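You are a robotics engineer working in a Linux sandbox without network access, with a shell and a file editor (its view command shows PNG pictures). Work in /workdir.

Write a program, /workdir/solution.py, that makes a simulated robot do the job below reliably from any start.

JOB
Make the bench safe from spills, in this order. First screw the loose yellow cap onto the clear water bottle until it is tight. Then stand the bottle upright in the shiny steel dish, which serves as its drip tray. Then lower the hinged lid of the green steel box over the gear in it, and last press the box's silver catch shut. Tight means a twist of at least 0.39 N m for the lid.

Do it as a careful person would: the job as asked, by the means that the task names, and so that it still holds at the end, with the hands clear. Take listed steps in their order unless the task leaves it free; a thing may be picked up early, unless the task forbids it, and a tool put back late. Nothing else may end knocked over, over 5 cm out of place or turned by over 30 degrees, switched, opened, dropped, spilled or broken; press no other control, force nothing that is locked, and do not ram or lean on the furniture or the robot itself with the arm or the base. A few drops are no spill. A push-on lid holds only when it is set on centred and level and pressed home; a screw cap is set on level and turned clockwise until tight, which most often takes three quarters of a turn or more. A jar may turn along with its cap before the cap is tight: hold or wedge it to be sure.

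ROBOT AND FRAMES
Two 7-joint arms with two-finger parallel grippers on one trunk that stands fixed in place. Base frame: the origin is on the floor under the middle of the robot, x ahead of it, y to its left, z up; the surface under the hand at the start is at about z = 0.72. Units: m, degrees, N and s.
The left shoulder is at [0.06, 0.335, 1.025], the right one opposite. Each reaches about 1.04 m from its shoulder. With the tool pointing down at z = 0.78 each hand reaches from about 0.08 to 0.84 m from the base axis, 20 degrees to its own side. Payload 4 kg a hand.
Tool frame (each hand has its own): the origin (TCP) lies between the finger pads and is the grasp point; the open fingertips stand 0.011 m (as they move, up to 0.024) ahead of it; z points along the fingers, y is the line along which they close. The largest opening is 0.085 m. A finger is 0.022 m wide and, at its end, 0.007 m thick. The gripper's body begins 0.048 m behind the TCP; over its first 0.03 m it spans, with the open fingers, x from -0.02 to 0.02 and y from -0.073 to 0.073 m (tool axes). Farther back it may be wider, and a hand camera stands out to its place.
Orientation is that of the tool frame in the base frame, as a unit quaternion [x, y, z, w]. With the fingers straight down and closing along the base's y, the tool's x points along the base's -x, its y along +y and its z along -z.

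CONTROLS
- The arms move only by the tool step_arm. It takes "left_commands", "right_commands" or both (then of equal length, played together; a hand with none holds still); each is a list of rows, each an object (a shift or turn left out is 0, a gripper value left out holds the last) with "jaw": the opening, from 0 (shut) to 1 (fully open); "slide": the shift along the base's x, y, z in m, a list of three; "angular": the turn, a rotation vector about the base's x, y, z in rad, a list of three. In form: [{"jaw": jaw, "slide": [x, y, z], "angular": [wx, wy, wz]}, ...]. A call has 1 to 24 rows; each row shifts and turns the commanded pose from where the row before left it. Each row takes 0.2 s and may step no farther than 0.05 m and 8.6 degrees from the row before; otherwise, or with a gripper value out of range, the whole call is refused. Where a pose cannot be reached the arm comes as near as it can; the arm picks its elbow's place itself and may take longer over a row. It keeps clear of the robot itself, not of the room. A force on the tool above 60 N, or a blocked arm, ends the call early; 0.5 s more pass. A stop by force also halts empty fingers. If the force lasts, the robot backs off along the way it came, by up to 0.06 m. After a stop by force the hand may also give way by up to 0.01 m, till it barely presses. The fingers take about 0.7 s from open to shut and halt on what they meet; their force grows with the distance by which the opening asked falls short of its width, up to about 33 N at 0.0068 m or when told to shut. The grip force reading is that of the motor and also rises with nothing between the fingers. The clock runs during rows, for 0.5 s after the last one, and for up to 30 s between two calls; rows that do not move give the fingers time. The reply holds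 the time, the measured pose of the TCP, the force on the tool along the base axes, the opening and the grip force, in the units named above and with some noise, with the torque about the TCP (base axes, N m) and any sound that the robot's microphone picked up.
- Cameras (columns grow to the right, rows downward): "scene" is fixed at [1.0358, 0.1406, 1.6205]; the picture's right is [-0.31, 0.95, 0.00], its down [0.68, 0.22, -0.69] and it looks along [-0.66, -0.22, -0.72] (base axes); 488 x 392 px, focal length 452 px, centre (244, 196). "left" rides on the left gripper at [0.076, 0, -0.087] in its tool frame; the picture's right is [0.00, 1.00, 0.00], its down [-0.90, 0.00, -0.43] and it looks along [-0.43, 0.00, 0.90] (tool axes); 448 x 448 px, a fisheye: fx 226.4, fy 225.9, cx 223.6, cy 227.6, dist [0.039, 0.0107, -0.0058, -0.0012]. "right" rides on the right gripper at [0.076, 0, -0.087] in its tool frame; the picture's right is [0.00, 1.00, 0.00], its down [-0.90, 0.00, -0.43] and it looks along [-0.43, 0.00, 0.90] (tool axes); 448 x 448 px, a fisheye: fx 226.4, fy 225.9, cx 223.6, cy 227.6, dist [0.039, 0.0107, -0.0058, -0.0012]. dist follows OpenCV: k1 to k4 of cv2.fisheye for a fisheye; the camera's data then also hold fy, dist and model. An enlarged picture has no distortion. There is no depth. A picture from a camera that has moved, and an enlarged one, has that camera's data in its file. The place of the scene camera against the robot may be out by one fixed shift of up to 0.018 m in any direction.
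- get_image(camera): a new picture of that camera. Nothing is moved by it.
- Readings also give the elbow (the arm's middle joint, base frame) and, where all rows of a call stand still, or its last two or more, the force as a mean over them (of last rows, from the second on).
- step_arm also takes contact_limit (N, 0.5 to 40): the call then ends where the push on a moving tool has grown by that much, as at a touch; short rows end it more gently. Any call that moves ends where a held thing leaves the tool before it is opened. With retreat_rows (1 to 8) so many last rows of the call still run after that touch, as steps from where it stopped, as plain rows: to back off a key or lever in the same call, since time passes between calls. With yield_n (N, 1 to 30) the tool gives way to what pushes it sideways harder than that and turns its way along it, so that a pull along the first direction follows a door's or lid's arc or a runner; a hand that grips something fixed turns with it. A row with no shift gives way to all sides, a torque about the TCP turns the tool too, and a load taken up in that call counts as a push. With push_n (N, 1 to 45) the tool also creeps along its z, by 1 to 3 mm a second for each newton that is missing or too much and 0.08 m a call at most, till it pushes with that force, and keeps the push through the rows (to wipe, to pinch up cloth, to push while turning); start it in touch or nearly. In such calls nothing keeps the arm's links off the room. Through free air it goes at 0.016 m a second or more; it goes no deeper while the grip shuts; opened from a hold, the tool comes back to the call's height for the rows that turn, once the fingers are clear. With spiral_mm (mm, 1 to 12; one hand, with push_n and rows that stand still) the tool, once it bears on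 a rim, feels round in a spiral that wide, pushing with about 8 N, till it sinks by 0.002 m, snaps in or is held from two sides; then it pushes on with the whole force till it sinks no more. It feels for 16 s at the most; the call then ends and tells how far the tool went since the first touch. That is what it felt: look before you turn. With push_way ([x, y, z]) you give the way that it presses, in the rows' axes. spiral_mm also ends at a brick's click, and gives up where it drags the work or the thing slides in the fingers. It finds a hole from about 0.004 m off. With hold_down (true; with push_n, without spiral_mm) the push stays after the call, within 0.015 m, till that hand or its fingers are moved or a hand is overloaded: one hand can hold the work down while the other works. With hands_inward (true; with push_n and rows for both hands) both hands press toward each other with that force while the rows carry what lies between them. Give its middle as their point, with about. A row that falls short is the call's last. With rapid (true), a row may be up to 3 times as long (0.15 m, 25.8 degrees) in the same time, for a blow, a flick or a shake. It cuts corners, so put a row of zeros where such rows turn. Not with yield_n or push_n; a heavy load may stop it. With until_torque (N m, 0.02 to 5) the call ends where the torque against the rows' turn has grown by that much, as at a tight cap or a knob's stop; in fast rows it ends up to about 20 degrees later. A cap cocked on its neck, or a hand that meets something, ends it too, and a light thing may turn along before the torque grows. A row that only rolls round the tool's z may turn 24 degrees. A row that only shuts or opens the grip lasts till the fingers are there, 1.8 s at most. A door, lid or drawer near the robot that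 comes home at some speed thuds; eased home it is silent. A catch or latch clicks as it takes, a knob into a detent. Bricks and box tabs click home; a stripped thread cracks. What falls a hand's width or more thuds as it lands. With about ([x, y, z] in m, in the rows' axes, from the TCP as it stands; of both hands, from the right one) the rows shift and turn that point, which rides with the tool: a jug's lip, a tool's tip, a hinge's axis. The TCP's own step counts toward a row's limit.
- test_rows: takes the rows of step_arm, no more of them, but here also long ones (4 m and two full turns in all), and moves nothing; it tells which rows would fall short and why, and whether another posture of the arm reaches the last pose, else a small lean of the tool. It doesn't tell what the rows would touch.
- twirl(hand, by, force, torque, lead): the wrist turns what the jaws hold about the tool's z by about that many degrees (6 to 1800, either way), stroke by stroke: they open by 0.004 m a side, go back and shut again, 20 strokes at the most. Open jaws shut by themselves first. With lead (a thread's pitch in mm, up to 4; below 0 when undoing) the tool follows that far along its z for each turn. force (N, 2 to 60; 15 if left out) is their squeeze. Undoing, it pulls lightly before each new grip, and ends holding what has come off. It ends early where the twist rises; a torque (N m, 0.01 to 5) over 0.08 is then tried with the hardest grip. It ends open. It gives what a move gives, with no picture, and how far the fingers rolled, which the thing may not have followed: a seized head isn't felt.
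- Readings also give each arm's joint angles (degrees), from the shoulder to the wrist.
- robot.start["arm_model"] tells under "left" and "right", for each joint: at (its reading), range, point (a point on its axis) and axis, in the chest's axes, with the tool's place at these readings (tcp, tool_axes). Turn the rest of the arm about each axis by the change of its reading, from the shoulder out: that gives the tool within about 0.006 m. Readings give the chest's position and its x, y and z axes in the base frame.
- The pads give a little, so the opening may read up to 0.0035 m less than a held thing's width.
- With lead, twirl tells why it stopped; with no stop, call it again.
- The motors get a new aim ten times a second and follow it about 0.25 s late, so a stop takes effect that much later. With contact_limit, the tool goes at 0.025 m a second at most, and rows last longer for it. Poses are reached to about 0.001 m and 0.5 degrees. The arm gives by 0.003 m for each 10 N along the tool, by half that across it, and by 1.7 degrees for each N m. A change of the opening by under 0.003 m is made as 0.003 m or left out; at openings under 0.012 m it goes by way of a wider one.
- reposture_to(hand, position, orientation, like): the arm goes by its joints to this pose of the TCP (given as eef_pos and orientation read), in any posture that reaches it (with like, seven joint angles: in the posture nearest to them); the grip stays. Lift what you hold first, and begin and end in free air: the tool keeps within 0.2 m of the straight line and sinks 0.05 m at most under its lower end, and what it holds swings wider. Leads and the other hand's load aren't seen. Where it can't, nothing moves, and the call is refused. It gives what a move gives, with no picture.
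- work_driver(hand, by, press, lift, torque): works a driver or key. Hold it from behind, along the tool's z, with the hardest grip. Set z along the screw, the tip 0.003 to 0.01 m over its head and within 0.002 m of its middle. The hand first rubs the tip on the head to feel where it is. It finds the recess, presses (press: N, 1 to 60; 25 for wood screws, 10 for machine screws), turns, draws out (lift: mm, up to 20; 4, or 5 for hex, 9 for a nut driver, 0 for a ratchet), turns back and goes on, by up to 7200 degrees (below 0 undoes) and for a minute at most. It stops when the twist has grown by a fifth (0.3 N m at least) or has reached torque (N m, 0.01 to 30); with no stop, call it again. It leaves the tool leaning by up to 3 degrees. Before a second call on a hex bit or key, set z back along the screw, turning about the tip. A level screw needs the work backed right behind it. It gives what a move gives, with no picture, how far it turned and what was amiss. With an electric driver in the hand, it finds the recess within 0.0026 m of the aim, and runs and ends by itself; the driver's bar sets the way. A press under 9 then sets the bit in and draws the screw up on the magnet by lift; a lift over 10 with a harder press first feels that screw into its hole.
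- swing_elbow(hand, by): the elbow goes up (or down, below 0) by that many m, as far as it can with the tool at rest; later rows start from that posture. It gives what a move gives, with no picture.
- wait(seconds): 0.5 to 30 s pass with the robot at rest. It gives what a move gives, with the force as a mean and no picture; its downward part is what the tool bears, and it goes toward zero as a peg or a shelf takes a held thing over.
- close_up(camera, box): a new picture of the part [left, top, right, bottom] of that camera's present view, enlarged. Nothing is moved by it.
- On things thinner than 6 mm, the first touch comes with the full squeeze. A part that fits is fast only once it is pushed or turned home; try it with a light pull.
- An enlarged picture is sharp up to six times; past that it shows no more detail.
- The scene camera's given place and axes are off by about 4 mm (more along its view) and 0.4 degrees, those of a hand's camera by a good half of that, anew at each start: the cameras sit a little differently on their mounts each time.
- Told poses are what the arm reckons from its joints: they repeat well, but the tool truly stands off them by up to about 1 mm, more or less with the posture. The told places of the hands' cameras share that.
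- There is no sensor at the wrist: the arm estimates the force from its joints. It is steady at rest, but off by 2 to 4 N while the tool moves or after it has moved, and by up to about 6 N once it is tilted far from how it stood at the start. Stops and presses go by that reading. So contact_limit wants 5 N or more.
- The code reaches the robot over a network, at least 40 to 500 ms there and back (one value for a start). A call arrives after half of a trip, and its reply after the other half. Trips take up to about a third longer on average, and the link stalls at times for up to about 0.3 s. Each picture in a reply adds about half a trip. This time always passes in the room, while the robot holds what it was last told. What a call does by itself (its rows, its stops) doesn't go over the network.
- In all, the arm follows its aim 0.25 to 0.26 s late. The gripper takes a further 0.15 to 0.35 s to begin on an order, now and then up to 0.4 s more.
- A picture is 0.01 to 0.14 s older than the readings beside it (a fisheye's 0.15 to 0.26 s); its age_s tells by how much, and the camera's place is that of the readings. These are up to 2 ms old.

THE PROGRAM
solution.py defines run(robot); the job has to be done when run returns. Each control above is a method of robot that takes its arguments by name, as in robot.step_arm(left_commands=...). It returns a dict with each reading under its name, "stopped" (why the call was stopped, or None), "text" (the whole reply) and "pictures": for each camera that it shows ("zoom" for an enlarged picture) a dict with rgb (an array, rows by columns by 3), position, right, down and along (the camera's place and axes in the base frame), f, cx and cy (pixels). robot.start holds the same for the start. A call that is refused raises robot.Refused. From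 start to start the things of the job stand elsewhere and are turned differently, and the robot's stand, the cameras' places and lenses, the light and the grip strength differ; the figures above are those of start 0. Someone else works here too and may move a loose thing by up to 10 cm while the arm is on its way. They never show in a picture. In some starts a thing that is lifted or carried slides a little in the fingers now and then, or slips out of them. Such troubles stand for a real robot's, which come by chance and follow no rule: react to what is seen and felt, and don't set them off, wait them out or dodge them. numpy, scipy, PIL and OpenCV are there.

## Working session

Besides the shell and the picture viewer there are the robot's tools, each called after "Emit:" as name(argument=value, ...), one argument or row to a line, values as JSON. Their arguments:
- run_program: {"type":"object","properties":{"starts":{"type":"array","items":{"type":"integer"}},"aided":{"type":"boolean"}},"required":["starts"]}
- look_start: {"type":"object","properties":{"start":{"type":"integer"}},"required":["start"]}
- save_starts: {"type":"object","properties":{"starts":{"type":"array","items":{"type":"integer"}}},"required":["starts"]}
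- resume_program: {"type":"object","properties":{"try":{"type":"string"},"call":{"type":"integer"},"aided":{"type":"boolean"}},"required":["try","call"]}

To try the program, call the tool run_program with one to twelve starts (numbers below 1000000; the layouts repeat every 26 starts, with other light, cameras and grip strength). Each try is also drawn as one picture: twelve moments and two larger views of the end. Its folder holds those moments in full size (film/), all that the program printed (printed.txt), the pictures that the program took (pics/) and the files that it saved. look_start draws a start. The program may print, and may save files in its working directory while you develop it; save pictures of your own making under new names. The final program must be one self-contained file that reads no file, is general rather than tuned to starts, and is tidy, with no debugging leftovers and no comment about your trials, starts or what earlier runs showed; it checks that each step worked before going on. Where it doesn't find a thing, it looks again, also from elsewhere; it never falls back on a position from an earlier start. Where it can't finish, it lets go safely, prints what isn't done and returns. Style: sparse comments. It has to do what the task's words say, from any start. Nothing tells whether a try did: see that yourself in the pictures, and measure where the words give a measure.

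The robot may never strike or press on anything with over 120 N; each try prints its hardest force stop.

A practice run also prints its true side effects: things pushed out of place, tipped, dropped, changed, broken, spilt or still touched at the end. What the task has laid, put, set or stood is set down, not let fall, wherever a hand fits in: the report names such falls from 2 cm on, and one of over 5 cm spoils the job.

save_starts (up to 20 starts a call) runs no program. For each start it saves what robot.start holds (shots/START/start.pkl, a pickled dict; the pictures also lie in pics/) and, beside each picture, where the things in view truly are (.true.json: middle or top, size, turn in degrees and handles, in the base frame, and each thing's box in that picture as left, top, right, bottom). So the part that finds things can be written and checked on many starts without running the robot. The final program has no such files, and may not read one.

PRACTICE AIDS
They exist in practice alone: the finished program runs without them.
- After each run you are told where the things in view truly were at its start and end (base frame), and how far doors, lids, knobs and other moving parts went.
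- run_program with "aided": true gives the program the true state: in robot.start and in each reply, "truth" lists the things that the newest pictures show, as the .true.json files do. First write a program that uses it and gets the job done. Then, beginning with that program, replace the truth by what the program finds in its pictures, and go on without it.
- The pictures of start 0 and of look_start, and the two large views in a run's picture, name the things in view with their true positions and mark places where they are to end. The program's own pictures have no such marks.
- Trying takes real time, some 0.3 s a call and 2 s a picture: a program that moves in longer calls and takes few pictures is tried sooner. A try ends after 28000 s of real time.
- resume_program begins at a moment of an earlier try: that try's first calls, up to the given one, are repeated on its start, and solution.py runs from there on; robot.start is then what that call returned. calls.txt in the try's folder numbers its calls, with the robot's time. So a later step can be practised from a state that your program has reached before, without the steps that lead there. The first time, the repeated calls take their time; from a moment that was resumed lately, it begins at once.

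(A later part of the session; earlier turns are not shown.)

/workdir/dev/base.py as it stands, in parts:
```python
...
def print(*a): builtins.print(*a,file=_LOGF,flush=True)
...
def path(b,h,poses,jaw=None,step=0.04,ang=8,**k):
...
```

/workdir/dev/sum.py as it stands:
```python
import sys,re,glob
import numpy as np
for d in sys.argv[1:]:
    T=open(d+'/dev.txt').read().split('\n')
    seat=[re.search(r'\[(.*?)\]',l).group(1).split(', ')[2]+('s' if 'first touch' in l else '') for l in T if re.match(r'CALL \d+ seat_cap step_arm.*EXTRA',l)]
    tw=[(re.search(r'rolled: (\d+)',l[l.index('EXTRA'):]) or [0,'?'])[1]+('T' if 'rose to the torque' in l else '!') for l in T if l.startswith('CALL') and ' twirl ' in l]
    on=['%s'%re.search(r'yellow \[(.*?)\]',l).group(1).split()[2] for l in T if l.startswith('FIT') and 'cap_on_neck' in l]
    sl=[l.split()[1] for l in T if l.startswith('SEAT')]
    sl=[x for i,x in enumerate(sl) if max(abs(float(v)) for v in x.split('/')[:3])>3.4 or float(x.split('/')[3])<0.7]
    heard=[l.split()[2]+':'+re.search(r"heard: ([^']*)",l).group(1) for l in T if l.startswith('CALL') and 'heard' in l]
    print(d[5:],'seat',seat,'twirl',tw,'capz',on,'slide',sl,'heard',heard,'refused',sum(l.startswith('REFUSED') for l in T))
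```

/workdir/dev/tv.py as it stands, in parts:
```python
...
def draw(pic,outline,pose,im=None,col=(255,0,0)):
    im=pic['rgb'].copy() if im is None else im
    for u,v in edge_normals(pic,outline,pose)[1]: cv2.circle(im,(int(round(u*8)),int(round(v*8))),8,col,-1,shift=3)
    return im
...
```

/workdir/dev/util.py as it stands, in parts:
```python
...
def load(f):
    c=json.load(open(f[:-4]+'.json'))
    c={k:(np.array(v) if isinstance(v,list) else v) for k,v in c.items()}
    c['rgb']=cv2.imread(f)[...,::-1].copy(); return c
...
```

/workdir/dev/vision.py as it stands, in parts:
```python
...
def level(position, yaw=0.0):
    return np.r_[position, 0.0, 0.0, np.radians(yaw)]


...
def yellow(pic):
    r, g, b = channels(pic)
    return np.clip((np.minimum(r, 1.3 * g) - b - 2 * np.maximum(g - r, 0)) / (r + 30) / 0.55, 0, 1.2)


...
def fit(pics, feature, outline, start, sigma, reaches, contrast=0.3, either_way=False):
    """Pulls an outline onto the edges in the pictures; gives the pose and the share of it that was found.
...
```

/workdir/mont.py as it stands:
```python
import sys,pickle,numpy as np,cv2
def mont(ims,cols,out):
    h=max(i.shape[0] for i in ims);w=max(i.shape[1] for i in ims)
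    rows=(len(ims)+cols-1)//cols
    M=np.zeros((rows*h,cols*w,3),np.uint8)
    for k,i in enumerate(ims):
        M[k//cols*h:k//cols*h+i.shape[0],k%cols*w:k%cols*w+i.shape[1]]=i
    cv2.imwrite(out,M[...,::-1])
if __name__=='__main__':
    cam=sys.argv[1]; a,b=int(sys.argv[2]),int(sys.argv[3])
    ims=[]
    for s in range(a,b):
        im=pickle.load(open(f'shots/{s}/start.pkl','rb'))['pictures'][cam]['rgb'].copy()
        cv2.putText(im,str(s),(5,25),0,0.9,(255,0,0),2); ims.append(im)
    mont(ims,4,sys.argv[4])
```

Emit:
run_program(
  starts=[112,113,114,115,116,117,118,119,120,121,122,123],
)

```text
start 112: the program ran to its end; ended at 256 s after 175 calls; force stops 0; side effects: none; picture: runs/028_start112/film.png
truly, at the start (base frame, m): water bottle middle [0.419, -0.081, 0.826], turned -63.0 degrees; steel parts dish middle [0.736, -0.2, 0.741], turned -115.0 degrees; battery box lid middle [0.596, 0.251, 0.87], turned to 105.0 degrees (shut 0.0, open 105.0); battery box catch middle [0.403, 0.246, 0.799], turned to 90.0 degrees (shut 0.0, open 90.0); green steel battery box middle [0.484, 0.25, 0.757], turned -90.0 degrees; black dual charger middle [0.488, 0.3, 0.739], turned -90.0 degrees; power bank middle [0.492, 0.19, 0.731], turned -90.0 degrees; lid middle [0.47, 0.0, 0.726], turned -90.0 degrees; blue flight battery middle [0.651, 0.228, 0.733], turned 3.0 degrees; green flight battery middle [0.651, 0.162, 0.733], turned -2.0 degrees; sponge middle [0.635, 0.35, 0.736]
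truly, at the end (base frame, m): water bottle middle [0.739, -0.199, 0.84], turned -140.0 degrees; steel parts dish middle [0.736, -0.2, 0.741], turned -115.0 degrees; battery box lid middle [0.489, 0.251, 0.792], turned to -0.0 degrees (shut 0.0, open 105.0); battery box catch middle [0.408, 0.251, 0.799], turned to -0.0 degrees (shut 0.0, open 90.0); lid middle [0.739, -0.199, 0.944], turned -38.0 degrees; green steel battery box middle [0.485, 0.25, 0.757], turned -90.0 degrees; grey wash bowl middle [0.813, -0.385, 0.747], turned -90.0 degrees; blue flight battery middle [0.651, 0.228, 0.733], turned 3.0 degrees; sponge middle [0.635, 0.35, 0.736]; red spare stub antenna middle [0.873, -0.155, 0.729], turned 169.0 degrees; green flight battery middle [0.651, 0.162, 0.733], turned -2.0 degrees; mug middle [0.635, 0.46, 0.767], turned 30.0 degrees; orange flight battery middle [0.651, 0.098, 0.733], turned 1.0 degrees; red spare stub antenna middle [0.885, -0.108, 0.729], turned -166.0 degrees; pink left-hand push-on propeller middle [0.925, -0.16, 0.725], turned -90.0 degrees; orange right-hand propeller middle [0.949, -0.363, 0.728], turned -90.0 degrees
truly, parts that move: battery box lid turns from 0 (shut) to 105 (open) degrees: 105 at the start, -0 to 105 on the way, -0 at the end; battery box catch turns from 0 (shut) to 90 (open) degrees: 90 at the start, -0 to 90 on the way, -0 at the end; dual charger current roller turns from 0 (shut) to 360 (open) degrees: -0 at the start, -0 to -0 on the way, -0 at the end; dual charger start key slides from 0 (shut) to 2 (open) mm: -0 at the start, -0 to -0 on the way, -0 at the end; dual charger store key slides from 0 (shut) to 2 (open) mm: -0 at the start, -0 to -0 on the way, -0 at the end; dual charger right socket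 slides from 0 (shut) to 0 (open) mm: -0 at the start, -0 to -0 on the way, -0 at the end; battery checker socket slides from 0 (shut) to 0 (open) mm: -0 at the start, -0 to -0 on the way, -0 at the end; power station switch turns from -18 (shut) to 18 (open) degrees: -18 at the start, -18 to -18 on the way, -18 at the end
Done: the bottle is capped and in its dish, the box is shut and latched.

start 113: the program ran to its end; ended at 243 s after 177 calls; force stops 0; side effects: none; picture: runs/028_start113/film.png
truly, at the start (base frame, m): water bottle middle [0.683, -0.015, 0.826], turned -68.0 degrees; steel parts dish middle [0.466, -0.253, 0.741], turned 174.0 degrees; battery box lid middle [0.596, 0.301, 0.87], turned to 105.0 degrees (shut 0.0, open 105.0); battery box catch middle [0.403, 0.296, 0.799], turned to 90.0 degrees (shut 0.0, open 90.0); lid middle [0.47, 0.05, 0.726], turned -90.0 degrees; green steel battery box middle [0.484, 0.3, 0.757], turned -90.0 degrees; black dual charger middle [0.488, 0.35, 0.739], turned -90.0 degrees; power bank middle [0.492, 0.24, 0.731], turned -90.0 degrees; purple flight battery middle [0.651, 0.082, 0.733], turned -4.0 degrees
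truly, at the end (base frame, m): water bottle middle [0.467, -0.251, 0.84], turned -33.0 degrees; steel parts dish middle [0.466, -0.253, 0.741], turned 174.0 degrees; battery box lid middle [0.488, 0.301, 0.792], turned to -0.0 degrees (shut 0.0, open 105.0); battery box catch middle [0.407, 0.3, 0.799], turned to -0.0 degrees (shut 0.0, open 90.0); lid middle [0.467, -0.251, 0.944], turned 37.0 degrees; green steel battery box middle [0.484, 0.3, 0.757], turned -90.0 degrees; blue flight battery middle [0.651, 0.278, 0.733], turned 3.0 degrees; sponge middle [0.635, 0.4, 0.736]; green flight battery middle [0.651, 0.212, 0.733], turned -2.0 degrees; mug middle [0.635, 0.51, 0.767], turned 30.0 degrees; orange flight battery middle [0.651, 0.148, 0.733], turned 1.0 degrees; purple flight battery middle [0.651, 0.082, 0.733], turned -4.0 degrees; grey wash bowl middle [0.813, -0.335, 0.747], turned -90.0 degrees
truly, parts that move: battery box lid turns from 0 (shut) to 105 (open) degrees: 105 at the start, -0 to 105 on the way, -0 at the end; battery box catch turns from 0 (shut) to 90 (open) degrees: 90 at the start, -0 to 90 on the way, -0 at the end; dual charger current roller turns from 0 (shut) to 360 (open) degrees: -0 at the start, -0 to -0 on the way, -0 at the end; dual charger start key slides from 0 (shut) to 2 (open) mm: -0 at the start, -0 to -0 on the way, -0 at the end; dual charger store key slides from 0 (shut) to 2 (open) mm: -0 at the start, -0 to -0 on the way, -0 at the end; dual charger power inlet slides from 0 (shut) to 0 (open) mm: -0 at the start, -0 to -0 on the way, -0 at the end; battery checker socket slides from 0 (shut) to 0 (open) mm: -0 at the start, -0 to -0 on the way, -0 at the end; kitchen scale tare button slides from 0 (shut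) to 2 (open) mm: -0 at the start, -0 to -0 on the way, -0 at the end
Done: the bottle is capped and in its dish, the box is shut and latched.

start 114: the program ran to its end; ended at 255 s after 180 calls; force stops 0; side effects: none; picture: runs/028_start114/film.png
truly, at the start (base frame, m): water bottle middle [0.563, -0.283, 0.826], turned 44.0 degrees; steel parts dish middle [0.803, -0.193, 0.741], turned 93.0 degrees; battery box lid middle [0.646, 0.251, 0.87], turned to 105.0 degrees (shut 0.0, open 105.0); battery box catch middle [0.453, 0.246, 0.799], turned to 90.0 degrees (shut 0.0, open 90.0); green steel battery box middle [0.534, 0.25, 0.757], turned -90.0 degrees; black dual charger middle [0.538, 0.3, 0.739], turned -90.0 degrees; lid middle [0.52, 0.0, 0.726], turned -90.0 degrees; power bank middle [0.542, 0.19, 0.731], turned -90.0 degrees
truly, at the end (base frame, m): water bottle middle [0.805, -0.189, 0.84], turned 9.0 degrees; steel parts dish middle [0.803, -0.193, 0.741], turned 93.0 degrees; battery box lid middle [0.539, 0.251, 0.792], turned to -0.0 degrees (shut 0.0, open 105.0); battery box catch middle [0.458, 0.25, 0.799], turned to -0.0 degrees (shut 0.0, open 90.0); lid middle [0.805, -0.189, 0.944], turned -49.0 degrees; green steel battery box middle [0.534, 0.25, 0.757], turned -90.0 degrees; grey wash bowl middle [0.863, -0.385, 0.747], turned -90.0 degrees; blue flight battery middle [0.701, 0.228, 0.733], turned 3.0 degrees; hex key middle [0.7, -0.48, 0.722], turned 0.0 degrees; sponge middle [0.685, 0.35, 0.736]; green flight battery middle [0.701, 0.162, 0.733], turned -2.0 degrees; mug middle [0.685, 0.46, 0.767], turned 30.0 degrees; orange flight battery middle [0.701, 0.098, 0.733], turned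 1.0 degrees; red spare stub antenna middle [0.923, -0.155, 0.729], turned 169.0 degrees; purple flight battery middle [0.701, 0.032, 0.733], turned -4.0 degrees; cross screwdriver middle [0.755, -0.58, 0.735], turned -92.0 degrees
truly, parts that move: battery box lid turns from 0 (shut) to 105 (open) degrees: 105 at the start, -0 to 105 on the way, -0 at the end; battery box catch turns from 0 (shut) to 90 (open) degrees: 90 at the start, -0 to 90 on the way, -0 at the end; dual charger current roller turns from 0 (shut) to 360 (open) degrees: -0 at the start, -0 to -0 on the way, -0 at the end; kitchen scale tare button slides from 0 (shut) to 2 (open) mm: -0 at the start, -0 to -0 on the way, -0 at the end; dual charger store key slides from 0 (shut) to 2 (open) mm: -0 at the start, -0 to -0 on the way, -0 at the end; dual charger start key slides from 0 (shut) to 2 (open) mm: -0 at the start, -0 to -0 on the way, -0 at the end; dual charger right socket slides from 0 (shut) to 0 (open) mm: -0 at the start, -0 to -0 on the way, -0 at the end; battery checker socket slides from 0 (shut) to 0 (open) mm: -0 at the start, -0 to -0 on the way, -0 at the end
Done: the bottle is capped and in its dish, the box is shut and latched.

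start 115: the program ran to its end; ended at 294 s after 173 calls; force stops 0; side effects: none; picture: runs/028_start115/film.png
truly, at the start (base frame, m): water bottle middle [0.457, -0.216, 0.826], turned -178.0 degrees; steel parts dish middle [0.677, -0.333, 0.741], turned -110.0 degrees; battery box lid middle [0.646, 0.251, 0.87], turned to 105.0 degrees (shut 0.0, open 105.0); battery box catch middle [0.453, 0.246, 0.799], turned to 90.0 degrees (shut 0.0, open 90.0); green steel battery box middle [0.534, 0.25, 0.757], turned -90.0 degrees; black dual charger middle [0.538, 0.3, 0.739], turned -90.0 degrees; power bank middle [0.542, 0.19, 0.731], turned -90.0 degrees
truly, at the end (base frame, m): water bottle middle [0.676, -0.337, 0.84], turned 127.0 degrees; steel parts dish middle [0.677, -0.333, 0.741], turned -110.0 degrees; battery box lid middle [0.538, 0.252, 0.792], turned to -0.0 degrees (shut 0.0, open 105.0); battery box catch middle [0.457, 0.251, 0.799], turned to -0.0 degrees (shut 0.0, open 90.0); lid middle [0.676, -0.337, 0.944], turned -60.0 degrees; green steel battery box middle [0.534, 0.251, 0.757], turned -90.0 degrees; hex key middle [0.7, -0.48, 0.722], turned 0.0 degrees; cross screwdriver middle [0.755, -0.58, 0.735], turned -92.0 degrees; blue flight battery middle [0.701, 0.228, 0.733], turned 3.0 degrees; grey wash bowl middle [0.863, -0.385, 0.747], turned -90.0 degrees; sponge middle [0.685, 0.35, 0.736]; green flight battery middle [0.701, 0.162, 0.733], turned -2.0 degrees; nut driver middle [0.8, -0.585, 0.735], turned -87.0 degrees; mug middle [0.685, 0.46, 0.767], turned 30.0 degrees; orange flight battery middle [0.701, 0.098, 0.733], turned 1.0 degrees
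truly, parts that move: battery box lid turns from 0 (shut) to 105 (open) degrees: 105 at the start, -0 to 105 on the way, -0 at the end; battery box catch turns from 0 (shut) to 90 (open) degrees: 90 at the start, -0 to 90 on the way, -0 at the end; dual charger current roller turns from 0 (shut) to 360 (open) degrees: -0 at the start, -0 to -0 on the way, -0 at the end; kitchen scale tare button slides from 0 (shut) to 2 (open) mm: -0 at the start, -0 to -0 on the way, -0 at the end; power station switch turns from -18 (shut) to 18 (open) degrees: -18 at the start, -18 to -18 on the way, -18 at the end
Done: the bottle is capped and in its dish, the box is shut and latched.

start 116: the program ran to its end; ended at 305 s after 167 calls; force stops 0; side effects: none; picture: runs/028_start116/film.png
truly, at the start (base frame, m): water bottle middle [0.481, -0.151, 0.826], turned -3.0 degrees; steel parts dish middle [0.545, -0.306, 0.741], turned -61.0 degrees; battery box lid middle [0.596, 0.251, 0.87], turned to 105.0 degrees (shut 0.0, open 105.0); battery box catch middle [0.403, 0.246, 0.799], turned to 90.0 degrees (shut 0.0, open 90.0); green steel battery box middle [0.484, 0.25, 0.757], turned -90.0 degrees; power bank middle [0.492, 0.19, 0.731], turned -90.0 degrees; black dual charger middle [0.488, 0.3, 0.739], turned -90.0 degrees; lid middle [0.47, 0.0, 0.726], turned -90.0 degrees; blue flight battery middle [0.651, 0.228, 0.733], turned 3.0 degrees; green flight battery middle [0.651, 0.162, 0.733], turned -2.0 degrees; orange flight battery middle [0.651, 0.098, 0.733], turned 1.0 degrees
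truly, at the end (base frame, m): water bottle middle [0.546, -0.3, 0.84], turned -25.0 degrees; steel parts dish middle [0.545, -0.306, 0.741], turned -61.0 degrees; battery box lid middle [0.489, 0.251, 0.792], turned to -0.0 degrees (shut 0.0, open 105.0); battery box catch middle [0.407, 0.25, 0.799], turned to -0.0 degrees (shut 0.0, open 90.0); lid middle [0.546, -0.3, 0.944], turned -11.0 degrees; green steel battery box middle [0.484, 0.25, 0.757], turned -90.0 degrees; hex key middle [0.65, -0.48, 0.722], turned 0.0 degrees; kitchen scale middle [0.43, -0.6, 0.729], turned -90.0 degrees; blue flight battery middle [0.651, 0.228, 0.733], turned 3.0 degrees; sponge middle [0.635, 0.35, 0.736]; green flight battery middle [0.651, 0.162, 0.733], turned -2.0 degrees; mug middle [0.635, 0.46, 0.767], turned 30.0 degrees; grey wash bowl middle [0.813, -0.385, 0.747], turned -90.0 degrees; orange flight battery middle [0.651, 0.098, 0.733], turned 1.0 degrees
truly, parts that move: battery box lid turns from 0 (shut) to 105 (open) degrees: 105 at the start, -0 to 105 on the way, -0 at the end; battery box catch turns from 0 (shut) to 90 (open) degrees: 90 at the start, -0 to 90 on the way, -0 at the end; dual charger current roller turns from 0 (shut) to 360 (open) degrees: -0 at the start, -0 to -0 on the way, -0 at the end; dual charger start key slides from 0 (shut) to 2 (open) mm: -0 at the start, -0 to -0 on the way, -0 at the end; dual charger store key slides from 0 (shut) to 2 (open) mm: -0 at the start, -0 to -0 on the way, -0 at the end; dual charger right socket slides from 0 (shut) to 0 (open) mm: -0 at the start, -0 to -0 on the way, -0 at the end; kitchen scale tare button slides from 0 (shut) to 2 (open) mm: -0 at the start, -0 to -0 on the way, -0 at the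 end; power station switch turns from -18 (shut) to 18 (open) degrees: -18 at the start, -18 to -18 on the way, -18 at the end
Done: the bottle is capped and in its dish, the box is shut and latched.

start 117: the program ran to its end; ended at 279 s after 179 calls; force stops 0; side effects: none; picture: runs/028_start117/film.png
truly, at the start (base frame, m): water bottle middle [0.756, -0.148, 0.826], turned 115.0 degrees; steel parts dish middle [0.523, -0.307, 0.741], turned 165.0 degrees; battery box lid middle [0.646, 0.301, 0.87], turned to 105.0 degrees (shut 0.0, open 105.0); battery box catch middle [0.453, 0.296, 0.799], turned to 90.0 degrees (shut 0.0, open 90.0); kitchen scale tare button middle [0.394, -0.605, 0.739], slid to -0.0 (shut 0.0, open 0.002); kitchen scale middle [0.48, -0.55, 0.729], turned -90.0 degrees
truly, at the end (base frame, m): water bottle middle [0.522, -0.302, 0.84], turned 158.0 degrees; steel parts dish middle [0.523, -0.307, 0.741], turned 165.0 degrees; battery box lid middle [0.538, 0.302, 0.792], turned to -0.0 degrees (shut 0.0, open 105.0); battery box catch middle [0.457, 0.301, 0.799], turned to -0.0 degrees (shut 0.0, open 90.0); lid middle [0.522, -0.302, 0.944], turned -6.0 degrees; green steel battery box middle [0.534, 0.301, 0.757], turned -90.0 degrees; kitchen scale middle [0.48, -0.55, 0.729], turned -90.0 degrees; hex key middle [0.7, -0.43, 0.722], turned 0.0 degrees; pliers middle [0.667, -0.582, 0.728], turned -85.0 degrees; blue flight battery middle [0.701, 0.278, 0.733], turned 3.0 degrees; sponge middle [0.685, 0.4, 0.736]; green flight battery middle [0.701, 0.212, 0.733], turned -2.0 degrees; cross screwdriver middle [0.755, -0.53, 0.735], turned -92.0 degrees; mug middle [0.685, 0.51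, 0.767], turned 30.0 degrees; orange flight battery middle [0.701, 0.148, 0.733], turned 1.0 degrees
truly, parts that move: battery box lid turns from 0 (shut) to 105 (open) degrees: 105 at the start, -0 to 105 on the way, -0 at the end; battery box catch turns from 0 (shut) to 90 (open) degrees: 90 at the start, -0 to 90 on the way, -0 at the end; kitchen scale tare button slides from 0 (shut) to 2 (open) mm: -0 at the start, -0 to -0 on the way, -0 at the end; dual charger current roller turns from 0 (shut) to 360 (open) degrees: -0 at the start, -0 to -0 on the way, -0 at the end; dual charger start key slides from 0 (shut) to 2 (open) mm: -0 at the start, -0 to -0 on the way, -0 at the end; dual charger store key slides from 0 (shut) to 2 (open) mm: -0 at the start, -0 to -0 on the way, -0 at the end; power station switch turns from -18 (shut) to 18 (open) degrees: -18 at the start, -18 to -18 on the way, -18 at the end
Done: the bottle is capped and in its dish, the box is shut and latched.

start 118: the program ran to its end; ended at 285 s after 173 calls; force stops 0; side effects: none; picture: runs/028_start118/film.png
truly, at the start (base frame, m): water bottle middle [0.645, -0.125, 0.826], turned 162.0 degrees; steel parts dish middle [0.475, -0.301, 0.741], turned -132.0 degrees; battery box lid middle [0.646, 0.251, 0.87], turned to 105.0 degrees (shut 0.0, open 105.0); battery box catch middle [0.453, 0.246, 0.799], turned to 90.0 degrees (shut 0.0, open 90.0); lid middle [0.52, 0.0, 0.726], turned -90.0 degrees
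truly, at the end (base frame, m): water bottle middle [0.477, -0.298, 0.84], turned -170.0 degrees; steel parts dish middle [0.475, -0.301, 0.741], turned -132.0 degrees; battery box lid middle [0.539, 0.253, 0.792], turned to -0.0 degrees (shut 0.0, open 105.0); battery box catch middle [0.458, 0.252, 0.799], turned to -0.0 degrees (shut 0.0, open 90.0); lid middle [0.477, -0.298, 0.944], turned 25.0 degrees; green steel battery box middle [0.535, 0.252, 0.757], turned -90.0 degrees; blue flight battery middle [0.701, 0.228, 0.733], turned 3.0 degrees; sponge middle [0.685, 0.35, 0.736]; green flight battery middle [0.701, 0.162, 0.733], turned -2.0 degrees; mug middle [0.685, 0.46, 0.767], turned 30.0 degrees; orange flight battery middle [0.701, 0.098, 0.733], turned 1.0 degrees
truly, parts that move: battery box lid turns from 0 (shut) to 105 (open) degrees: 105 at the start, -0 to 105 on the way, -0 at the end; battery box catch turns from 0 (shut) to 90 (open) degrees: 90 at the start, -0 to 90 on the way, -0 at the end; dual charger current roller turns from 0 (shut) to 360 (open) degrees: -0 at the start, -0 to -0 on the way, -0 at the end; dual charger store key slides from 0 (shut) to 2 (open) mm: -0 at the start, -0 to -0 on the way, -0 at the end; dual charger start key slides from 0 (shut) to 2 (open) mm: -0 at the start, -0 to -0 on the way, -0 at the end; battery checker socket slides from 0 (shut) to 0 (open) mm: -0 at the start, -0 to -0 on the way, -0 at the end; dual charger right socket slides from 0 (shut) to 0 (open) mm: -0 at the start, -0 to -0 on the way, -0 at the end; kitchen scale tare button slides from 0 (shut) to 2 (open) mm: -0 at the start, -0 to -0 on the way, -0 at the end
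Done: the bottle is capped and in its dish, the box is shut and latched.

start 119: the program ran to its end; ended at 261 s after 151 calls; force stops 0; side effects: none; picture: runs/028_start119/film.png
truly, at the start (base frame, m): water bottle middle [0.433, -0.159, 0.826], turned -67.0 degrees; steel parts dish middle [0.648, -0.12, 0.741], turned 90.0 degrees; battery box lid middle [0.546, 0.301, 0.87], turned to 105.0 degrees (shut 0.0, open 105.0); battery box catch middle [0.353, 0.296, 0.799], turned to 90.0 degrees (shut 0.0, open 90.0); lid middle [0.42, 0.05, 0.726], turned -90.0 degrees
truly, at the end (base frame, m): water bottle middle [0.649, -0.116, 0.84], turned -114.0 degrees; steel parts dish middle [0.648, -0.12, 0.741], turned 90.0 degrees; battery box lid middle [0.44, 0.303, 0.792], turned to -0.0 degrees (shut 0.0, open 105.0); battery box catch middle [0.358, 0.303, 0.799], turned to -0.0 degrees (shut 0.0, open 90.0); lid middle [0.65, -0.116, 0.944], turned -41.0 degrees; green steel battery box middle [0.435, 0.302, 0.757], turned -91.0 degrees; grey wash bowl middle [0.763, -0.335, 0.747], turned -90.0 degrees; blue flight battery middle [0.601, 0.278, 0.733], turned 3.0 degrees; red spare stub antenna middle [0.823, -0.105, 0.729], turned 169.0 degrees; sponge middle [0.585, 0.4, 0.736]; green flight battery middle [0.601, 0.212, 0.733], turned -2.0 degrees; mug middle [0.585, 0.51, 0.767], turned 30.0 degrees; red spare stub antenna middle [0.835, -0.058, 0.729], turned -166.0 degrees; orange flight battery middle [0.601, 0.148, 0.733], turned 1.0 degrees; pink left-hand push-on propeller middle [0.875, -0.11, 0.725], turned -90.0 degrees; black small parts box middle [0.875, -0.086, 0.732], turned -90.0 degrees
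truly, parts that move: battery box lid turns from 0 (shut) to 105 (open) degrees: 105 at the start, -0 to 105 on the way, -0 at the end; battery box catch turns from 0 (shut) to 90 (open) degrees: 90 at the start, -0 to 90 on the way, -0 at the end; dual charger current roller turns from 0 (shut) to 360 (open) degrees: -0 at the start, -0 to -0 on the way, -0 at the end; dual charger start key slides from 0 (shut) to 2 (open) mm: -0 at the start, -0 to -0 on the way, -0 at the end; dual charger store key slides from 0 (shut) to 2 (open) mm: -0 at the start, -0 to -0 on the way, -0 at the end; battery checker socket slides from 0 (shut) to 0 (open) mm: -0 at the start, -0 to -0 on the way, -0 at the end; power station switch turns from -18 (shut) to 18 (open) degrees: -18 at the start, -18 to -18 on the way, -18 at the end
Done: the bottle is capped and in its dish, the box is shut and latched.

start 120: the program ran to its end; ended at 311 s after 197 calls; force stops 0; side effects: none; picture: runs/028_start120/film.png
truly, at the start (base frame, m): water bottle middle [0.662, -0.094, 0.826], turned -92.0 degrees; steel parts dish middle [0.576, -0.271, 0.741], turned 65.0 degrees; battery box lid middle [0.546, 0.301, 0.87], turned to 105.0 degrees (shut 0.0, open 105.0); battery box catch middle [0.353, 0.296, 0.799], turned to 90.0 degrees (shut 0.0, open 90.0); kitchen scale middle [0.38, -0.55, 0.729], turned -90.0 degrees; pliers middle [0.567, -0.582, 0.728], turned -85.0 degrees; kitchen scale tare button middle [0.294, -0.605, 0.739], slid to -0.0 (shut 0.0, open 0.002); cross screwdriver middle [0.655, -0.53, 0.735], turned -92.0 degrees; hex key middle [0.6, -0.43, 0.722], turned 0.0 degrees; mug middle [0.585, 0.51, 0.767], turned 30.0 degrees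; black dual charger middle [0.438, 0.35, 0.739], turned -90.0 degrees; nut driver middle [0.7, -0.535, 0.735], turned -87.0 degrees; green steel battery box middle [0.434, 0.3, 0.757], turned -90.0 degrees; sponge middle [0.585, 0.4, 0.736]; blue flight battery middle [0.601, 0.278, 0.733], turned 3.0 degrees; power bank middle [0.442, 0.24, 0.731], turned -90.0 degrees
truly, at the end (base frame, m): water bottle middle [0.578, -0.269, 0.84], turned -88.0 degrees; steel parts dish middle [0.576, -0.271, 0.741], turned 65.0 degrees; battery box lid middle [0.438, 0.302, 0.792], turned to -0.0 degrees (shut 0.0, open 105.0); battery box catch middle [0.357, 0.301, 0.799], turned to -0.0 degrees (shut 0.0, open 90.0); lid middle [0.578, -0.269, 0.944], turned -11.0 degrees; green steel battery box middle [0.434, 0.3, 0.757], turned -90.0 degrees; hex key middle [0.6, -0.43, 0.722], turned 0.0 degrees; cross screwdriver middle [0.655, -0.53, 0.735], turned -92.0 degrees; grey wash bowl middle [0.763, -0.335, 0.747], turned -90.0 degrees; nut driver middle [0.7, -0.535, 0.735], turned -87.0 degrees; blue flight battery middle [0.601, 0.278, 0.733], turned 3.0 degrees; sponge middle [0.585, 0.4, 0.736]; green flight battery middle [0.601, 0.212, 0.733], turned -2.0 degrees; mug middle [0.585, 0.51, 0.767], turned 30.0 degrees; orange flight battery middle [0.601, 0.148, 0.733], turned 1.0 degrees
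truly, parts that move: battery box lid turns from 0 (shut) to 105 (open) degrees: 105 at the start, -0 to 105 on the way, -0 at the end; battery box catch turns from 0 (shut) to 90 (open) degrees: 90 at the start, -0 to 90 on the way, -0 at the end; kitchen scale tare button slides from 0 (shut) to 2 (open) mm: -0 at the start, -0 to -0 on the way, -0 at the end; dual charger current roller turns from 0 (shut) to 360 (open) degrees: -0 at the start, -0 to -0 on the way, -0 at the end; dual charger start key slides from 0 (shut) to 2 (open) mm: -0 at the start, -0 to -0 on the way, -0 at the end; dual charger store key slides from 0 (shut) to 2 (open) mm: -0 at the start, -0 to -0 on the way, -0 at the end; dual charger power inlet slides from 0 (shut) to 0 (open) mm: -0 at the start, -0 to -0 on the way, -0 at the end; battery checker socket slides from 0 (shut) to 0 (open) mm: -0 at the start, -0 to -0 on the way, -0 at the end
Trying to screw the cap on: it found no way there; nothing moved
Done: the bottle is capped and in its dish, the box is shut and latched.

start 121: the program ran to its end; ended at 242 s after 149 calls; force stops 0; side effects: none; picture: runs/028_start121/film.png
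truly, at the start (base frame, m): water bottle middle [0.45, -0.163, 0.826], turned 118.0 degrees; steel parts dish middle [0.574, -0.362, 0.741], turned -96.0 degrees; battery box lid middle [0.596, 0.251, 0.87], turned to 105.0 degrees (shut 0.0, open 105.0); battery box catch middle [0.403, 0.246, 0.799], turned to 90.0 degrees (shut 0.0, open 90.0); lid middle [0.47, 0.0, 0.726], turned -90.0 degrees; green steel battery box middle [0.484, 0.25, 0.757], turned -90.0 degrees; black dual charger middle [0.488, 0.3, 0.739], turned -90.0 degrees; power bank middle [0.492, 0.19, 0.731], turned -90.0 degrees
truly, at the end (base frame, m): water bottle middle [0.576, -0.359, 0.84], turned 74.0 degrees; steel parts dish middle [0.574, -0.362, 0.741], turned -96.0 degrees; battery box lid middle [0.488, 0.251, 0.792], turned to -0.0 degrees (shut 0.0, open 105.0); battery box catch middle [0.407, 0.25, 0.799], turned to -0.0 degrees (shut 0.0, open 90.0); lid middle [0.576, -0.359, 0.944], turned -45.0 degrees; green steel battery box middle [0.484, 0.25, 0.757], turned -90.0 degrees; hex key middle [0.65, -0.48, 0.722], turned 0.0 degrees; kitchen scale middle [0.43, -0.6, 0.729], turned -90.0 degrees; pliers middle [0.617, -0.632, 0.728], turned -85.0 degrees; cross screwdriver middle [0.705, -0.58, 0.735], turned -92.0 degrees; blue flight battery middle [0.651, 0.228, 0.733], turned 3.0 degrees; sponge middle [0.635, 0.35, 0.736]; green flight battery middle [0.651, 0.162, 0.733], turned -2.0 degrees; nut driver middle [0.75, -0.585, 0.735], turned -87.0 degrees; mug middle [0.635, 0.46, 0.767], turned 30.0 degrees; grey wash bowl middle [0.813, -0.385, 0.747], turned -90.0 degrees
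truly, parts that move: battery box lid turns from 0 (shut) to 105 (open) degrees: 105 at the start, -0 to 105 on the way, -0 at the end; battery box catch turns from 0 (shut) to 90 (open) degrees: 90 at the start, -0 to 90 on the way, -0 at the end; dual charger current roller turns from 0 (shut) to 360 (open) degrees: -0 at the start, -0 to -0 on the way, -0 at the end; dual charger start key slides from 0 (shut) to 2 (open) mm: -0 at the start, -0 to -0 on the way, -0 at the end; dual charger store key slides from 0 (shut) to 2 (open) mm: -0 at the start, -0 to -0 on the way, -0 at the end; kitchen scale tare button slides from 0 (shut) to 2 (open) mm: -0 at the start, -0 to -0 on the way, -0 at the end; power station switch turns from -18 (shut) to 18 (open) degrees: -18 at the start, -18 to -18 on the way, -18 at the end
Done: the bottle is capped and in its dish, the box is shut and latched.

start 122: the program ran to its end; ended at 293 s after 171 calls; force stops 0; side effects: none; picture: runs/028_start122/film.png
truly, at the start (base frame, m): water bottle middle [0.366, -0.247, 0.826], turned -116.0 degrees; steel parts dish middle [0.532, -0.379, 0.741], turned -19.0 degrees; battery box lid middle [0.546, 0.201, 0.87], turned to 105.0 degrees (shut 0.0, open 105.0); battery box catch middle [0.353, 0.196, 0.799], turned to 90.0 degrees (shut 0.0, open 90.0); dual charger current roller middle [0.452, 0.212, 0.754], turned to -0.0 degrees (shut 0.0, open 360.0); green steel battery box middle [0.434, 0.2, 0.757], turned -90.0 degrees; black dual charger middle [0.438, 0.25, 0.739], turned -90.0 degrees; power bank middle [0.442, 0.14, 0.731], turned -90.0 degrees; blue flight battery middle [0.601, 0.178, 0.733], turned 3.0 degrees; sponge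 middle [0.585, 0.3, 0.736]; green flight battery middle [0.601, 0.112, 0.733], turned -2.0 degrees; mug middle [0.585, 0.41, 0.767], turned 30.0 degrees; orange flight battery middle [0.601, 0.048, 0.733], turned 1.0 degrees
truly, at the end (base frame, m): water bottle middle [0.533, -0.376, 0.84], turned -166.0 degrees; steel parts dish middle [0.532, -0.379, 0.741], turned -19.0 degrees; battery box lid middle [0.439, 0.201, 0.792], turned to -0.0 degrees (shut 0.0, open 105.0); battery box catch middle [0.357, 0.2, 0.799], turned to -0.0 degrees (shut 0.0, open 90.0); lid middle [0.533, -0.376, 0.944], turned -40.0 degrees; green steel battery box middle [0.434, 0.2, 0.757], turned -90.0 degrees; cross screwdriver middle [0.655, -0.63, 0.735], turned -92.0 degrees; pliers middle [0.567, -0.682, 0.728], turned -85.0 degrees; kitchen scale middle [0.38, -0.65, 0.729], turned -90.0 degrees; blue flight battery middle [0.601, 0.178, 0.733], turned 3.0 degrees; sponge middle [0.585, 0.3, 0.736]; grey wash bowl middle [0.763, -0.435, 0.747], turned -90.0 degrees; green flight battery middle [0.601, 0.112, 0.733], turned -2.0 degrees; nut driver middle [0.7, -0.635, 0.735], turned -87.0 degrees; mug middle [0.585, 0.41, 0.767], turned 30.0 degrees; orange flight battery middle [0.601, 0.048, 0.733], turned 1.0 degrees
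truly, parts that move: battery box lid turns from 0 (shut) to 105 (open) degrees: 105 at the start, -0 to 105 on the way, -0 at the end; battery box catch turns from 0 (shut) to 90 (open) degrees: 90 at the start, -0 to 90 on the way, -0 at the end; dual charger current roller turns from 0 (shut) to 360 (open) degrees: -0 at the start, -0 to -0 on the way, -0 at the end; dual charger start key slides from 0 (shut) to 2 (open) mm: -0 at the start, -0 to -0 on the way, -0 at the end; dual charger store key slides from 0 (shut) to 2 (open) mm: -0 at the start, -0 to -0 on the way, -0 at the end; dual charger right socket slides from 0 (shut) to 0 (open) mm: -0 at the start, -0 to -0 on the way, -0 at the end; kitchen scale tare button slides from 0 (shut) to 2 (open) mm: -0 at the start, -0 to -0 on the way, -0 at the end; power station switch turns from -18 (shut) to 18 (open) degrees: -18 at the start, -18 to -18 on the way, -18 at the end
Done: the bottle is capped and in its dish, the box is shut and latched.

start 123: the program ran to its end; ended at 743 s after 371 calls; force stops 0; side effects: none; picture: runs/028_start123/film.png
truly, at the start (base frame, m): water bottle middle [0.59, -0.191, 0.826], turned -90.0 degrees; steel parts dish middle [0.56, -0.327, 0.741], turned 83.0 degrees; battery box lid middle [0.546, 0.251, 0.87], turned to 105.0 degrees (shut 0.0, open 105.0); battery box catch middle [0.353, 0.246, 0.799], turned to 90.0 degrees (shut 0.0, open 90.0); lid middle [0.42, 0.0, 0.726], turned -90.0 degrees
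truly, at the end (base frame, m): water bottle middle [0.51, -0.089, 0.826], turned -68.0 degrees; steel parts dish middle [0.56, -0.327, 0.741], turned 83.0 degrees; battery box lid middle [0.546, 0.251, 0.87], turned to 105.0 degrees (shut 0.0, open 105.0); battery box catch middle [0.353, 0.246, 0.799], turned to 90.0 degrees (shut 0.0, open 90.0); lid middle [0.51, -0.089, 0.93], turned -24.0 degrees; dual charger current roller middle [0.452, 0.262, 0.754], turned to -0.0 degrees (shut 0.0, open 360.0); green steel battery box middle [0.434, 0.25, 0.757], turned -90.0 degrees; black dual charger middle [0.438, 0.3, 0.739], turned -90.0 degrees; power bank middle [0.442, 0.19, 0.731], turned -90.0 degrees; blue flight battery middle [0.601, 0.228, 0.733], turned 3.0 degrees; sponge middle [0.585, 0.35, 0.736]; green flight battery middle [0.601, 0.162, 0.733], turned -2.0 degrees; purple flight battery middle [0.601, 0.032, 0.733], turned -4.0 degrees; mug middle [0.585, 0.46, 0.767], turned 30.0 degrees; orange flight battery middle [0.601, 0.098, 0.733], turned 1.0 degrees; blue battery lead middle [0.673, 0.238, 0.728]
truly, parts that move: battery box lid turns from 0 (shut) to 105 (open) degrees: 105 at the start, 105 to 105 on the way, 105 at the end; battery box catch turns from 0 (shut) to 90 (open) degrees: 90 at the start, 90 to 90 on the way, 90 at the end; dual charger current roller turns from 0 (shut) to 360 (open) degrees: -0 at the start, -0 to -0 on the way, -0 at the end; dual charger start key slides from 0 (shut) to 2 (open) mm: -0 at the start, -0 to -0 on the way, -0 at the end; dual charger store key slides from 0 (shut) to 2 (open) mm: -0 at the start, -0 to -0 on the way, -0 at the end; dual charger power inlet slides from 0 (shut) to 0 (open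) mm: -0 at the start, -0 to -0 on the way, -0 at the end
Trying to stand the bottle in the dish: the right hand was stopped in row 9 (right hand): the held thing left the tool; the commanded pose is now the measured one
Trying to stand the bottle in the dish: the bottle is no longer where it stood
Trying to stand the bottle in the dish: the bottle is no longer where it stood
Trying to stand the bottle in the dish: the bottle is no longer where it stood
Trying to stand the bottle in the dish: the bottle is no longer where it stood
Trying to stand the bottle in the dish: the bottle is no longer where it stood
Trying to stand the bottle in the dish: the bottle is no longer where it stood
Trying to stand the bottle in the dish: the bottle is no longer where it stood
Trying to stand the bottle in the dish: the bottle is no longer where it stood
Trying to stand the bottle in the dish: the bottle is no longer where it stood
Trying to stand the bottle in the dish: the bottle is no longer where it stood
Trying to stand the bottle in the dish: the bottle is no longer where it stood
Not done: stand the bottle in the dish; lower the box's lid; press the catch shut
```

```bash
cd /workdir && python3 dev/sum.py runs/028_* | cut -c1-300; grep -A42 "left the tool" runs/028_start123/dev.txt | grep -v "search_cap" | cut -c1-230 | head -50; grep -B5 -A2 REFUSED runs/028_start120/dev.txt | cut -c1-230
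```

```text
028_start112 seat ['0.9503'] twirl ['242T'] capz ['0.9341', '0.9305'] slide [] heard [] refused 0
028_start113 seat ['0.9514'] twirl ['253T'] capz ['0.9327', '0.9292'] slide [] heard [] refused 0
028_start114 seat ['0.9499'] twirl ['232T'] capz ['0.9329', '0.9294'] slide [] heard ['lower_lid:thud'] refused 0
028_start115 seat ['0.9509'] twirl ['232T'] capz ['0.9335', '0.93'] slide [] heard [] refused 0
028_start116 seat ['0.9508'] twirl ['261T'] capz ['0.9325', '0.929'] slide [] heard [] refused 0
028_start117 seat ['0.9556', '0.9497s'] twirl ['262T'] capz ['0.9325', '0.9294'] slide [] heard [] refused 0
028_start118 seat ['0.9465'] twirl ['261T'] capz ['0.9327', '0.9293'] slide ['4/0/-0/0.94'] heard [] refused 0
028_start119 seat ['0.951'] twirl ['232T'] capz ['0.9332', '0.9295'] slide [] heard [] refused 0
028_start120 seat ['0.9506'] twirl ['262T'] capz ['0.9332', '0.9296'] slide ['6/-2/0/0.94', '7/-2/0/0.97', '7/-2/0/0.94', '6/-2/-0/0.95', '7/-2/0/0.94', '6/-2/-0/0.94'] heard [] refused 1
028_start121 seat ['0.9507'] twirl ['261T'] capz ['0.9326', '0.9295'] slide [] heard [] refused 0
028_start122 seat ['0.9502'] twirl ['242T'] capz ['0.9326', '0.9292'] slide [] heard [] refused 0
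028_start123 seat ['0.9505'] twirl ['261T'] capz ['0.9323', '0.9291'] slide [] heard [] refused 0
CALL 111 carry_bottle step_arm right t 184.3 [0.5107, -0.0999, 0.9018] w 0.042 F [3.1, 0.1, -3.7] j [-22, 52, -29, 95, -44, 59, -49] EXTRA ['stopped in row 9 (right hand): the held thing left the tool; the commanded pose is now th
PRINT Trying to stand the bottle in the dish: the right hand was stopped in row 9 (right hand): the held thing left the tool; the commanded pose is now the measured one
CALL 112 free_left step_arm left t 185.3 [0.4991, 0.0006, 1.1605] w 0.0853 F [0.3, -0.6, 1.1] j [25, 25, -27, 57, 18, 87, 155] 
CALL 113 free_right step_arm right t 186.8 [0.5108, -0.0989, 0.9015] w 0.0404 F [3.1, -2.3, -2.3] j [-22, 52, -29, 95, -44, 59, -49] EXTRA ["stopped in row 3 (right hand): the force on the tool changed by as much as was asked; the
CALL 114 release_bottle step_arm right t 188.4 [0.5105, -0.0998, 0.9016] w 0.068 F [2.2, -0.7, -3.6] j [-22, 52, -29, 95, -44, 59, -49] 
CALL 115 release_bottle step_arm right t 190.1 [0.5105, -0.0998, 0.9017] w 0.0848 F [2.1, -0.7, -3.6] j [-22, 52, -29, 95, -44, 59, -49] 
CALL 116 free_right step_arm right t 191.1 [0.5105, -0.0998, 0.9017] w 0.0848 F [2.2, -0.6, -3.7] j [-22, 52, -29, 95, -44, 59, -49] 
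CALL 117 back_off_bottle step_arm right t 193.8 [0.5282, -0.1983, 0.9411] w 0.0848 F [0.9, -0.7, -1.7] j [-29, 50, -26, 87, -38, 74, -51] 
CALL 118 free_right step_arm right t 195.4 [0.5276, -0.1987, 1.0802] w 0.0848 F [-0.3, -0.5, -2.0] j [-30, 39, -28, 78, -40, 87, -65] 
CALL 119 survey/to_lookout reposture_to right t 207.6 [0.52, -0.3797, 1.1193] w 0.0848 F [1.3, -0.3, -1.5] j [-6, 14, -3, 78, 4, 79, 158] 
CALL 120 survey/to_lookout reposture_to left t 209.8 [0.4799, 0.2504, 1.1198] w 0.0853 F [-2.0, -0.6, 1.3] j [12, 9, -2, 84, 4, 78, 156] 
CALL 121 survey step_arm left t 210.9 [0.4804, 0.2493, 1.1201] w 0.0853 F [-1.2, -0.7, 1.9] j [12, 9, -2, 84, 5, 78, 155] 
FIT survey/search_bottle/measure_bottle/measure_top 58 yellow [ 0.5085 -0.0868  0.9333] d [ 2.5 -4.8  3.3] rot [0. 0. 0.] q 0.88
FIT survey/measure_box 58 olive [0.5197 0.248  0.79  ] d [3.7 4.  0. ] rot [0.  0.  0.4] q 0.92
CALL 124 survey step_arm right t 213.3 [0.52, -0.38, 1.1203] w 0.0848 F [2.5, -1.4, -1.5] j [-6, 14, -3, 78, 4, 79, 158] 
CALL 126 survey step_arm left t 215.9 [0.4996, 0.0406, 1.1195] w 0.0853 F [0.4, 0.3, 1.7] j [29, 24, -12, 64, 10, 84, 150] 
CALL 128 survey step_arm left t 218.6 [0.4796, 0.2505, 1.1207] w 0.0853 F [-0.6, -0.6, -0.1] j [9, 9, -5, 84, 4, 78, 156] 
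CALL 129 survey step_arm right t 220.9 [0.5996, -0.1603, 1.1197] w 0.0848 F [1.7, -1.8, -1.3] j [15, 28, -10, 58, 10, 84, 152] 
CALL 131 locate_bottle step_arm left t 222.6 [0.4809, 0.2492, 1.1201] w 0.0853 F [-1.0, 1.0, 0.8] j [9, 9, -5, 84, 5, 78, 155] 
CALL 132 locate_bottle step_arm right t 224.6 [0.4767, -0.0996, 1.0239] w 0.0848 F [2.7, -0.7, -0.2] j [20, 13, -17, 101, 14, 49, 151] 
FIT locate_bottle/measure_bottle/measure_top 63 yellow [ 0.5113 -0.0886  0.9303] d [1.3 2.3 0.3] rot [0. 0. 0.] q 1.00
CALL 135 locate_bottle step_arm right t 226.7 [0.4765, -0.0987, 1.0999] w 0.0848 F [2.0, -3.7, -0.6] j [18, 10, -18, 90, 11, 63, 155] 
CALL 136 grip_bottle reposture_to right t 238.9 [0.5309, -0.1963, 1.1047] w 0.0848 F [0.4, -0.5, -2.0] j [-30, 38, -28, 75, -40, 90, -68] 
CALL 137 grip_bottle step_arm right t 240.5 [0.5316, -0.1964, 0.9948] w 0.0848 F [0.1, -0.4, -0.7] j [-30, 46, -28, 84, -38, 79, -58] 
FIT grip_bottle/bottle_stands/measure_top 65 yellow [ 0.5097 -0.086   0.9312] d [-1.9  2.5  1.2] rot [0. 0. 0.] q 0.52
PRINT Trying to stand the bottle in the dish: the bottle is no longer where it stood
CALL 140 free_left step_arm left t 242.6 [0.4808, 0.2493, 1.12] w 0.0853 F [-1.1, 0.3, 0.1] j [9, 9, -5, 84, 5, 78, 155] 
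CALL 141 free_right step_arm right t 244.0 [0.5322, -0.1968, 1.0803] w 0.0848 F [1.2, -1.3, -1.6] j [-30, 40, -28, 77, -40, 87, -66] 
CALL 142 survey/to_lookout reposture_to left t 245.1 [0.4797, 0.2496, 1.1197] w 0.0853 F [-0.7, 0.5, 0.6] j [9, 9, -5, 84, 5, 78, 155] 
CALL 143 survey/to_lookout reposture_to right t 257.3 [0.5203, -0.3797, 1.1203] w 0.0848 F [0.6, -2.1, 1.1] j [-6, 14, -3, 78, 4, 79, 158] 
CALL 144 survey step_arm left t 258.4 [0.4796, 0.2499, 1.1202] w 0.0853 F [0.3, 0.3, 1.7] j [9, 9, -5, 84, 5, 78, 155] 
FIT survey/search_bottle/measure_bottle/measure_top 67 yellow [ 0.5082 -0.0865  0.9334] d [ 0.2 -0.5  3.4] rot [0. 0. 0.] q 0.85
FIT survey/measure_box 67 olive [0.5195 0.2477 0.79  ] d [3.5 3.7 0. ] rot [0.  0.  0.4] q 0.89
CALL 147 survey step_arm right t 260.7 [0.5202, -0.3796, 1.1202] w 0.0848 F [0.4, -2.1, 1.1] j [-6, 14, -3, 78, 4, 79, 158] 
CALL 149 survey step_arm left t 263.5 [0.4999, 0.0392, 1.12] w 0.0853 F [1.1, -1.0, 1.4] j [29, 24, -12, 64, 10, 84, 151] 
CALL 151 survey step_arm left t 266.9 [0.4811, 0.2497, 1.1194] w 0.0853 F [-1.0, -1.7, 0.4] j [10, 9, -5, 84, 5, 78, 155] 
CALL 152 survey step_arm right t 269.6 [0.5994, -0.1624, 1.121] w 0.0848 F [-1.0, -1.5, -1.7] j [15, 28, -10, 58, 10, 84, 152] 
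CALL 154 locate_bottle step_arm left t 272.1 [0.4805, 0.2507, 1.1197] w 0.0853 F [-0.8, -0.7, 0.3] j [10, 9, -5, 84, 5, 78, 155] 
CALL 155 locate_bottle step_arm right t 274.7 [0.4767, -0.0969, 1.0235] w 0.0848 F [0.4, -3.5, -2.0] j [20, 13, -17, 101, 14, 49, 150] 
FIT locate_bottle/measure_bottle/measure_top 72 yellow [ 0.511  -0.0885  0.9303] d [1.3 2.1 0.3] rot [0. 0. 0.] q 1.00
CALL 158 locate_bottle step_arm right t 277.0 [0.4776, -0.0974, 1.1003] w 0.0848 F [2.1, -2.2, -1.0] j [19, 10, -18, 90, 12, 62, 154] 
CALL 159 grip_bottle reposture_to right t 289.3 [0.5317, -0.1966, 1.1047] w 0.0848 F [1.5, -0.1, -3.4] j [-30, 38, -28, 75, -40, 90, -68] 
CALL 160 grip_bottle step_arm right t 290.9 [0.5304, -0.1962, 0.9947] w 0.0848 F [1.7, -0.9, -1.3] j [-30, 46, -28, 84, -38, 79, -58] 
FIT grip_bottle/bottle_stands/measure_top 74 yellow [ 0.5094 -0.0857  0.9312] d [-1.9  2.8  1.2] rot [0. 0. 0.] q 0.52
CALL 12 survey step_arm left t 41.7 [0.48, 0.2493, 1.1207] w 0.0853 F [0.5, -1.0, 1.0] j [10, 9, -4, 84, 5, 78, 155] 
CALL 13 survey step_arm right t 43.8 [0.5996, -0.16, 1.1196] w 0.0853 F [-1.0, -0.4, 1.3] j [15, 28, -9, 58, 10, 84, 152] 
CALL 15 locate_bottle step_arm right t 45.8 [0.6258, -0.0961, 1.0137] w 0.0853 F [-0.7, -0.1, 1.0] j [19, 30, -12, 76, 16, 56, 152] 
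FIT locate_bottle/measure_bottle/measure_top 7 yellow [ 0.6629 -0.0945  0.9184] d [ 2.8 -2.1 -1.1] rot [0. 0. 0.] q 1.00
CALL 18 locate_bottle step_arm right t 47.7 [0.6125, -0.1019, 1.1005] w 0.0853 F [-0.9, -0.4, 1.4] j [18, 26, -14, 66, 14, 69, 155] 
REFUSED 19 reposture_to it found no way there; nothing moved
PRINT Trying to screw the cap on: it found no way there; nothing moved
CALL 20 free_left step_arm left t 49.5 [0.4791, 0.25, 1.121] w 0.0853 F [0.0, -0.7, 1.1] j [10, 8, -4, 84, 5, 78, 155] 
```

```bash
cd /workdir/dev && grep -h "bottle_stands" ../runs/02[678]_*/dev.txt | awk '{print $2, $NF}' | sort | awk '{a[$1]=a[$1]" "$2} END{for(k in a) print k, a[k]}' | cut -c1-700; cat > /tmp/x.py <<'EOF'
import sys; sys.path.insert(0,'/workdir/dev')
from tv import *
L=pickle.load(open('/workdir/runs/028_start123/log.pkl','rb'))
def arr(p): return {k:np.asarray(v) if isinstance(v,list) else v for k,v in p.items()}
p=arr(L[65]['pic']); pose,q=fit([p],yellow,capped_outline,level([0.511,-0.0885,0.93]),[.008,.008,.008,0,0,0],[0.012,0.008,0.004,0.002,0.002]); print(q)
mont([L[64]['pic']['rgb'],draw(p,capped_outline,pose),np.dstack([(yellow(p)*200).astype(np.uint8)]*3)],3,'/tmp/a.png')
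EOF
python3 /tmp/x.py
```

```text
bottle_stands/measure_top  0.00 0.80 0.84 0.84 0.86 0.86 0.86 0.89 0.89 0.89 0.89 0.89 0.91 0.91 0.91 0.91 0.91 0.91 0.91 0.93 0.93 0.93 0.93 0.93 0.93 0.93 0.93
grip_bottle/bottle_stands/measure_top  0.51 0.51 0.51 0.52 0.52 0.52 0.52 0.52 0.52 0.52 0.52 0.66 0.75 0.75 0.77 0.77 0.77 0.77 0.77 0.77 0.79 0.79 0.79 0.79 0.80 0.80 0.81 0.81 0.81 0.81 0.81 0.81 0.81 0.81 0.81 0.81 0.81 0.81 0.81 0.82 0.82 0.82 0.83 0.83 0.83 0.83 0.83 0.83 0.84 0.84 0.84 0.84 0.84 0.84 0.84 0.84 0.84 0.84 0.84 0.84 0.84 0.84 0.84 0.84 0.84 0.84 0.84 0.84 0.85 0.85 0.85 0.85 0.86 0.86 0.86 0.86 0.86 0.86 0.86 0.86 0.86 0.86 0.86 0.86 0.86 0.86 0.86 0.86 0.86 0.86 0.86 0.86 0.86 0.86 0.86 0.86 0.86 0.86 0.86 0.86 0.86 0.86 0.86 0.86 0.86 0.86 0.86 0.86 0.86 0.87 0.87 0.88 0.88 0.89 0.89 0.89 0.89 0.89 0.89 0.89 0.89 0.89 0.89 0.89 0.89 0.89 0.89 0.89 0.89 0.89 0.89 0.89 0
0.524390243902439
```

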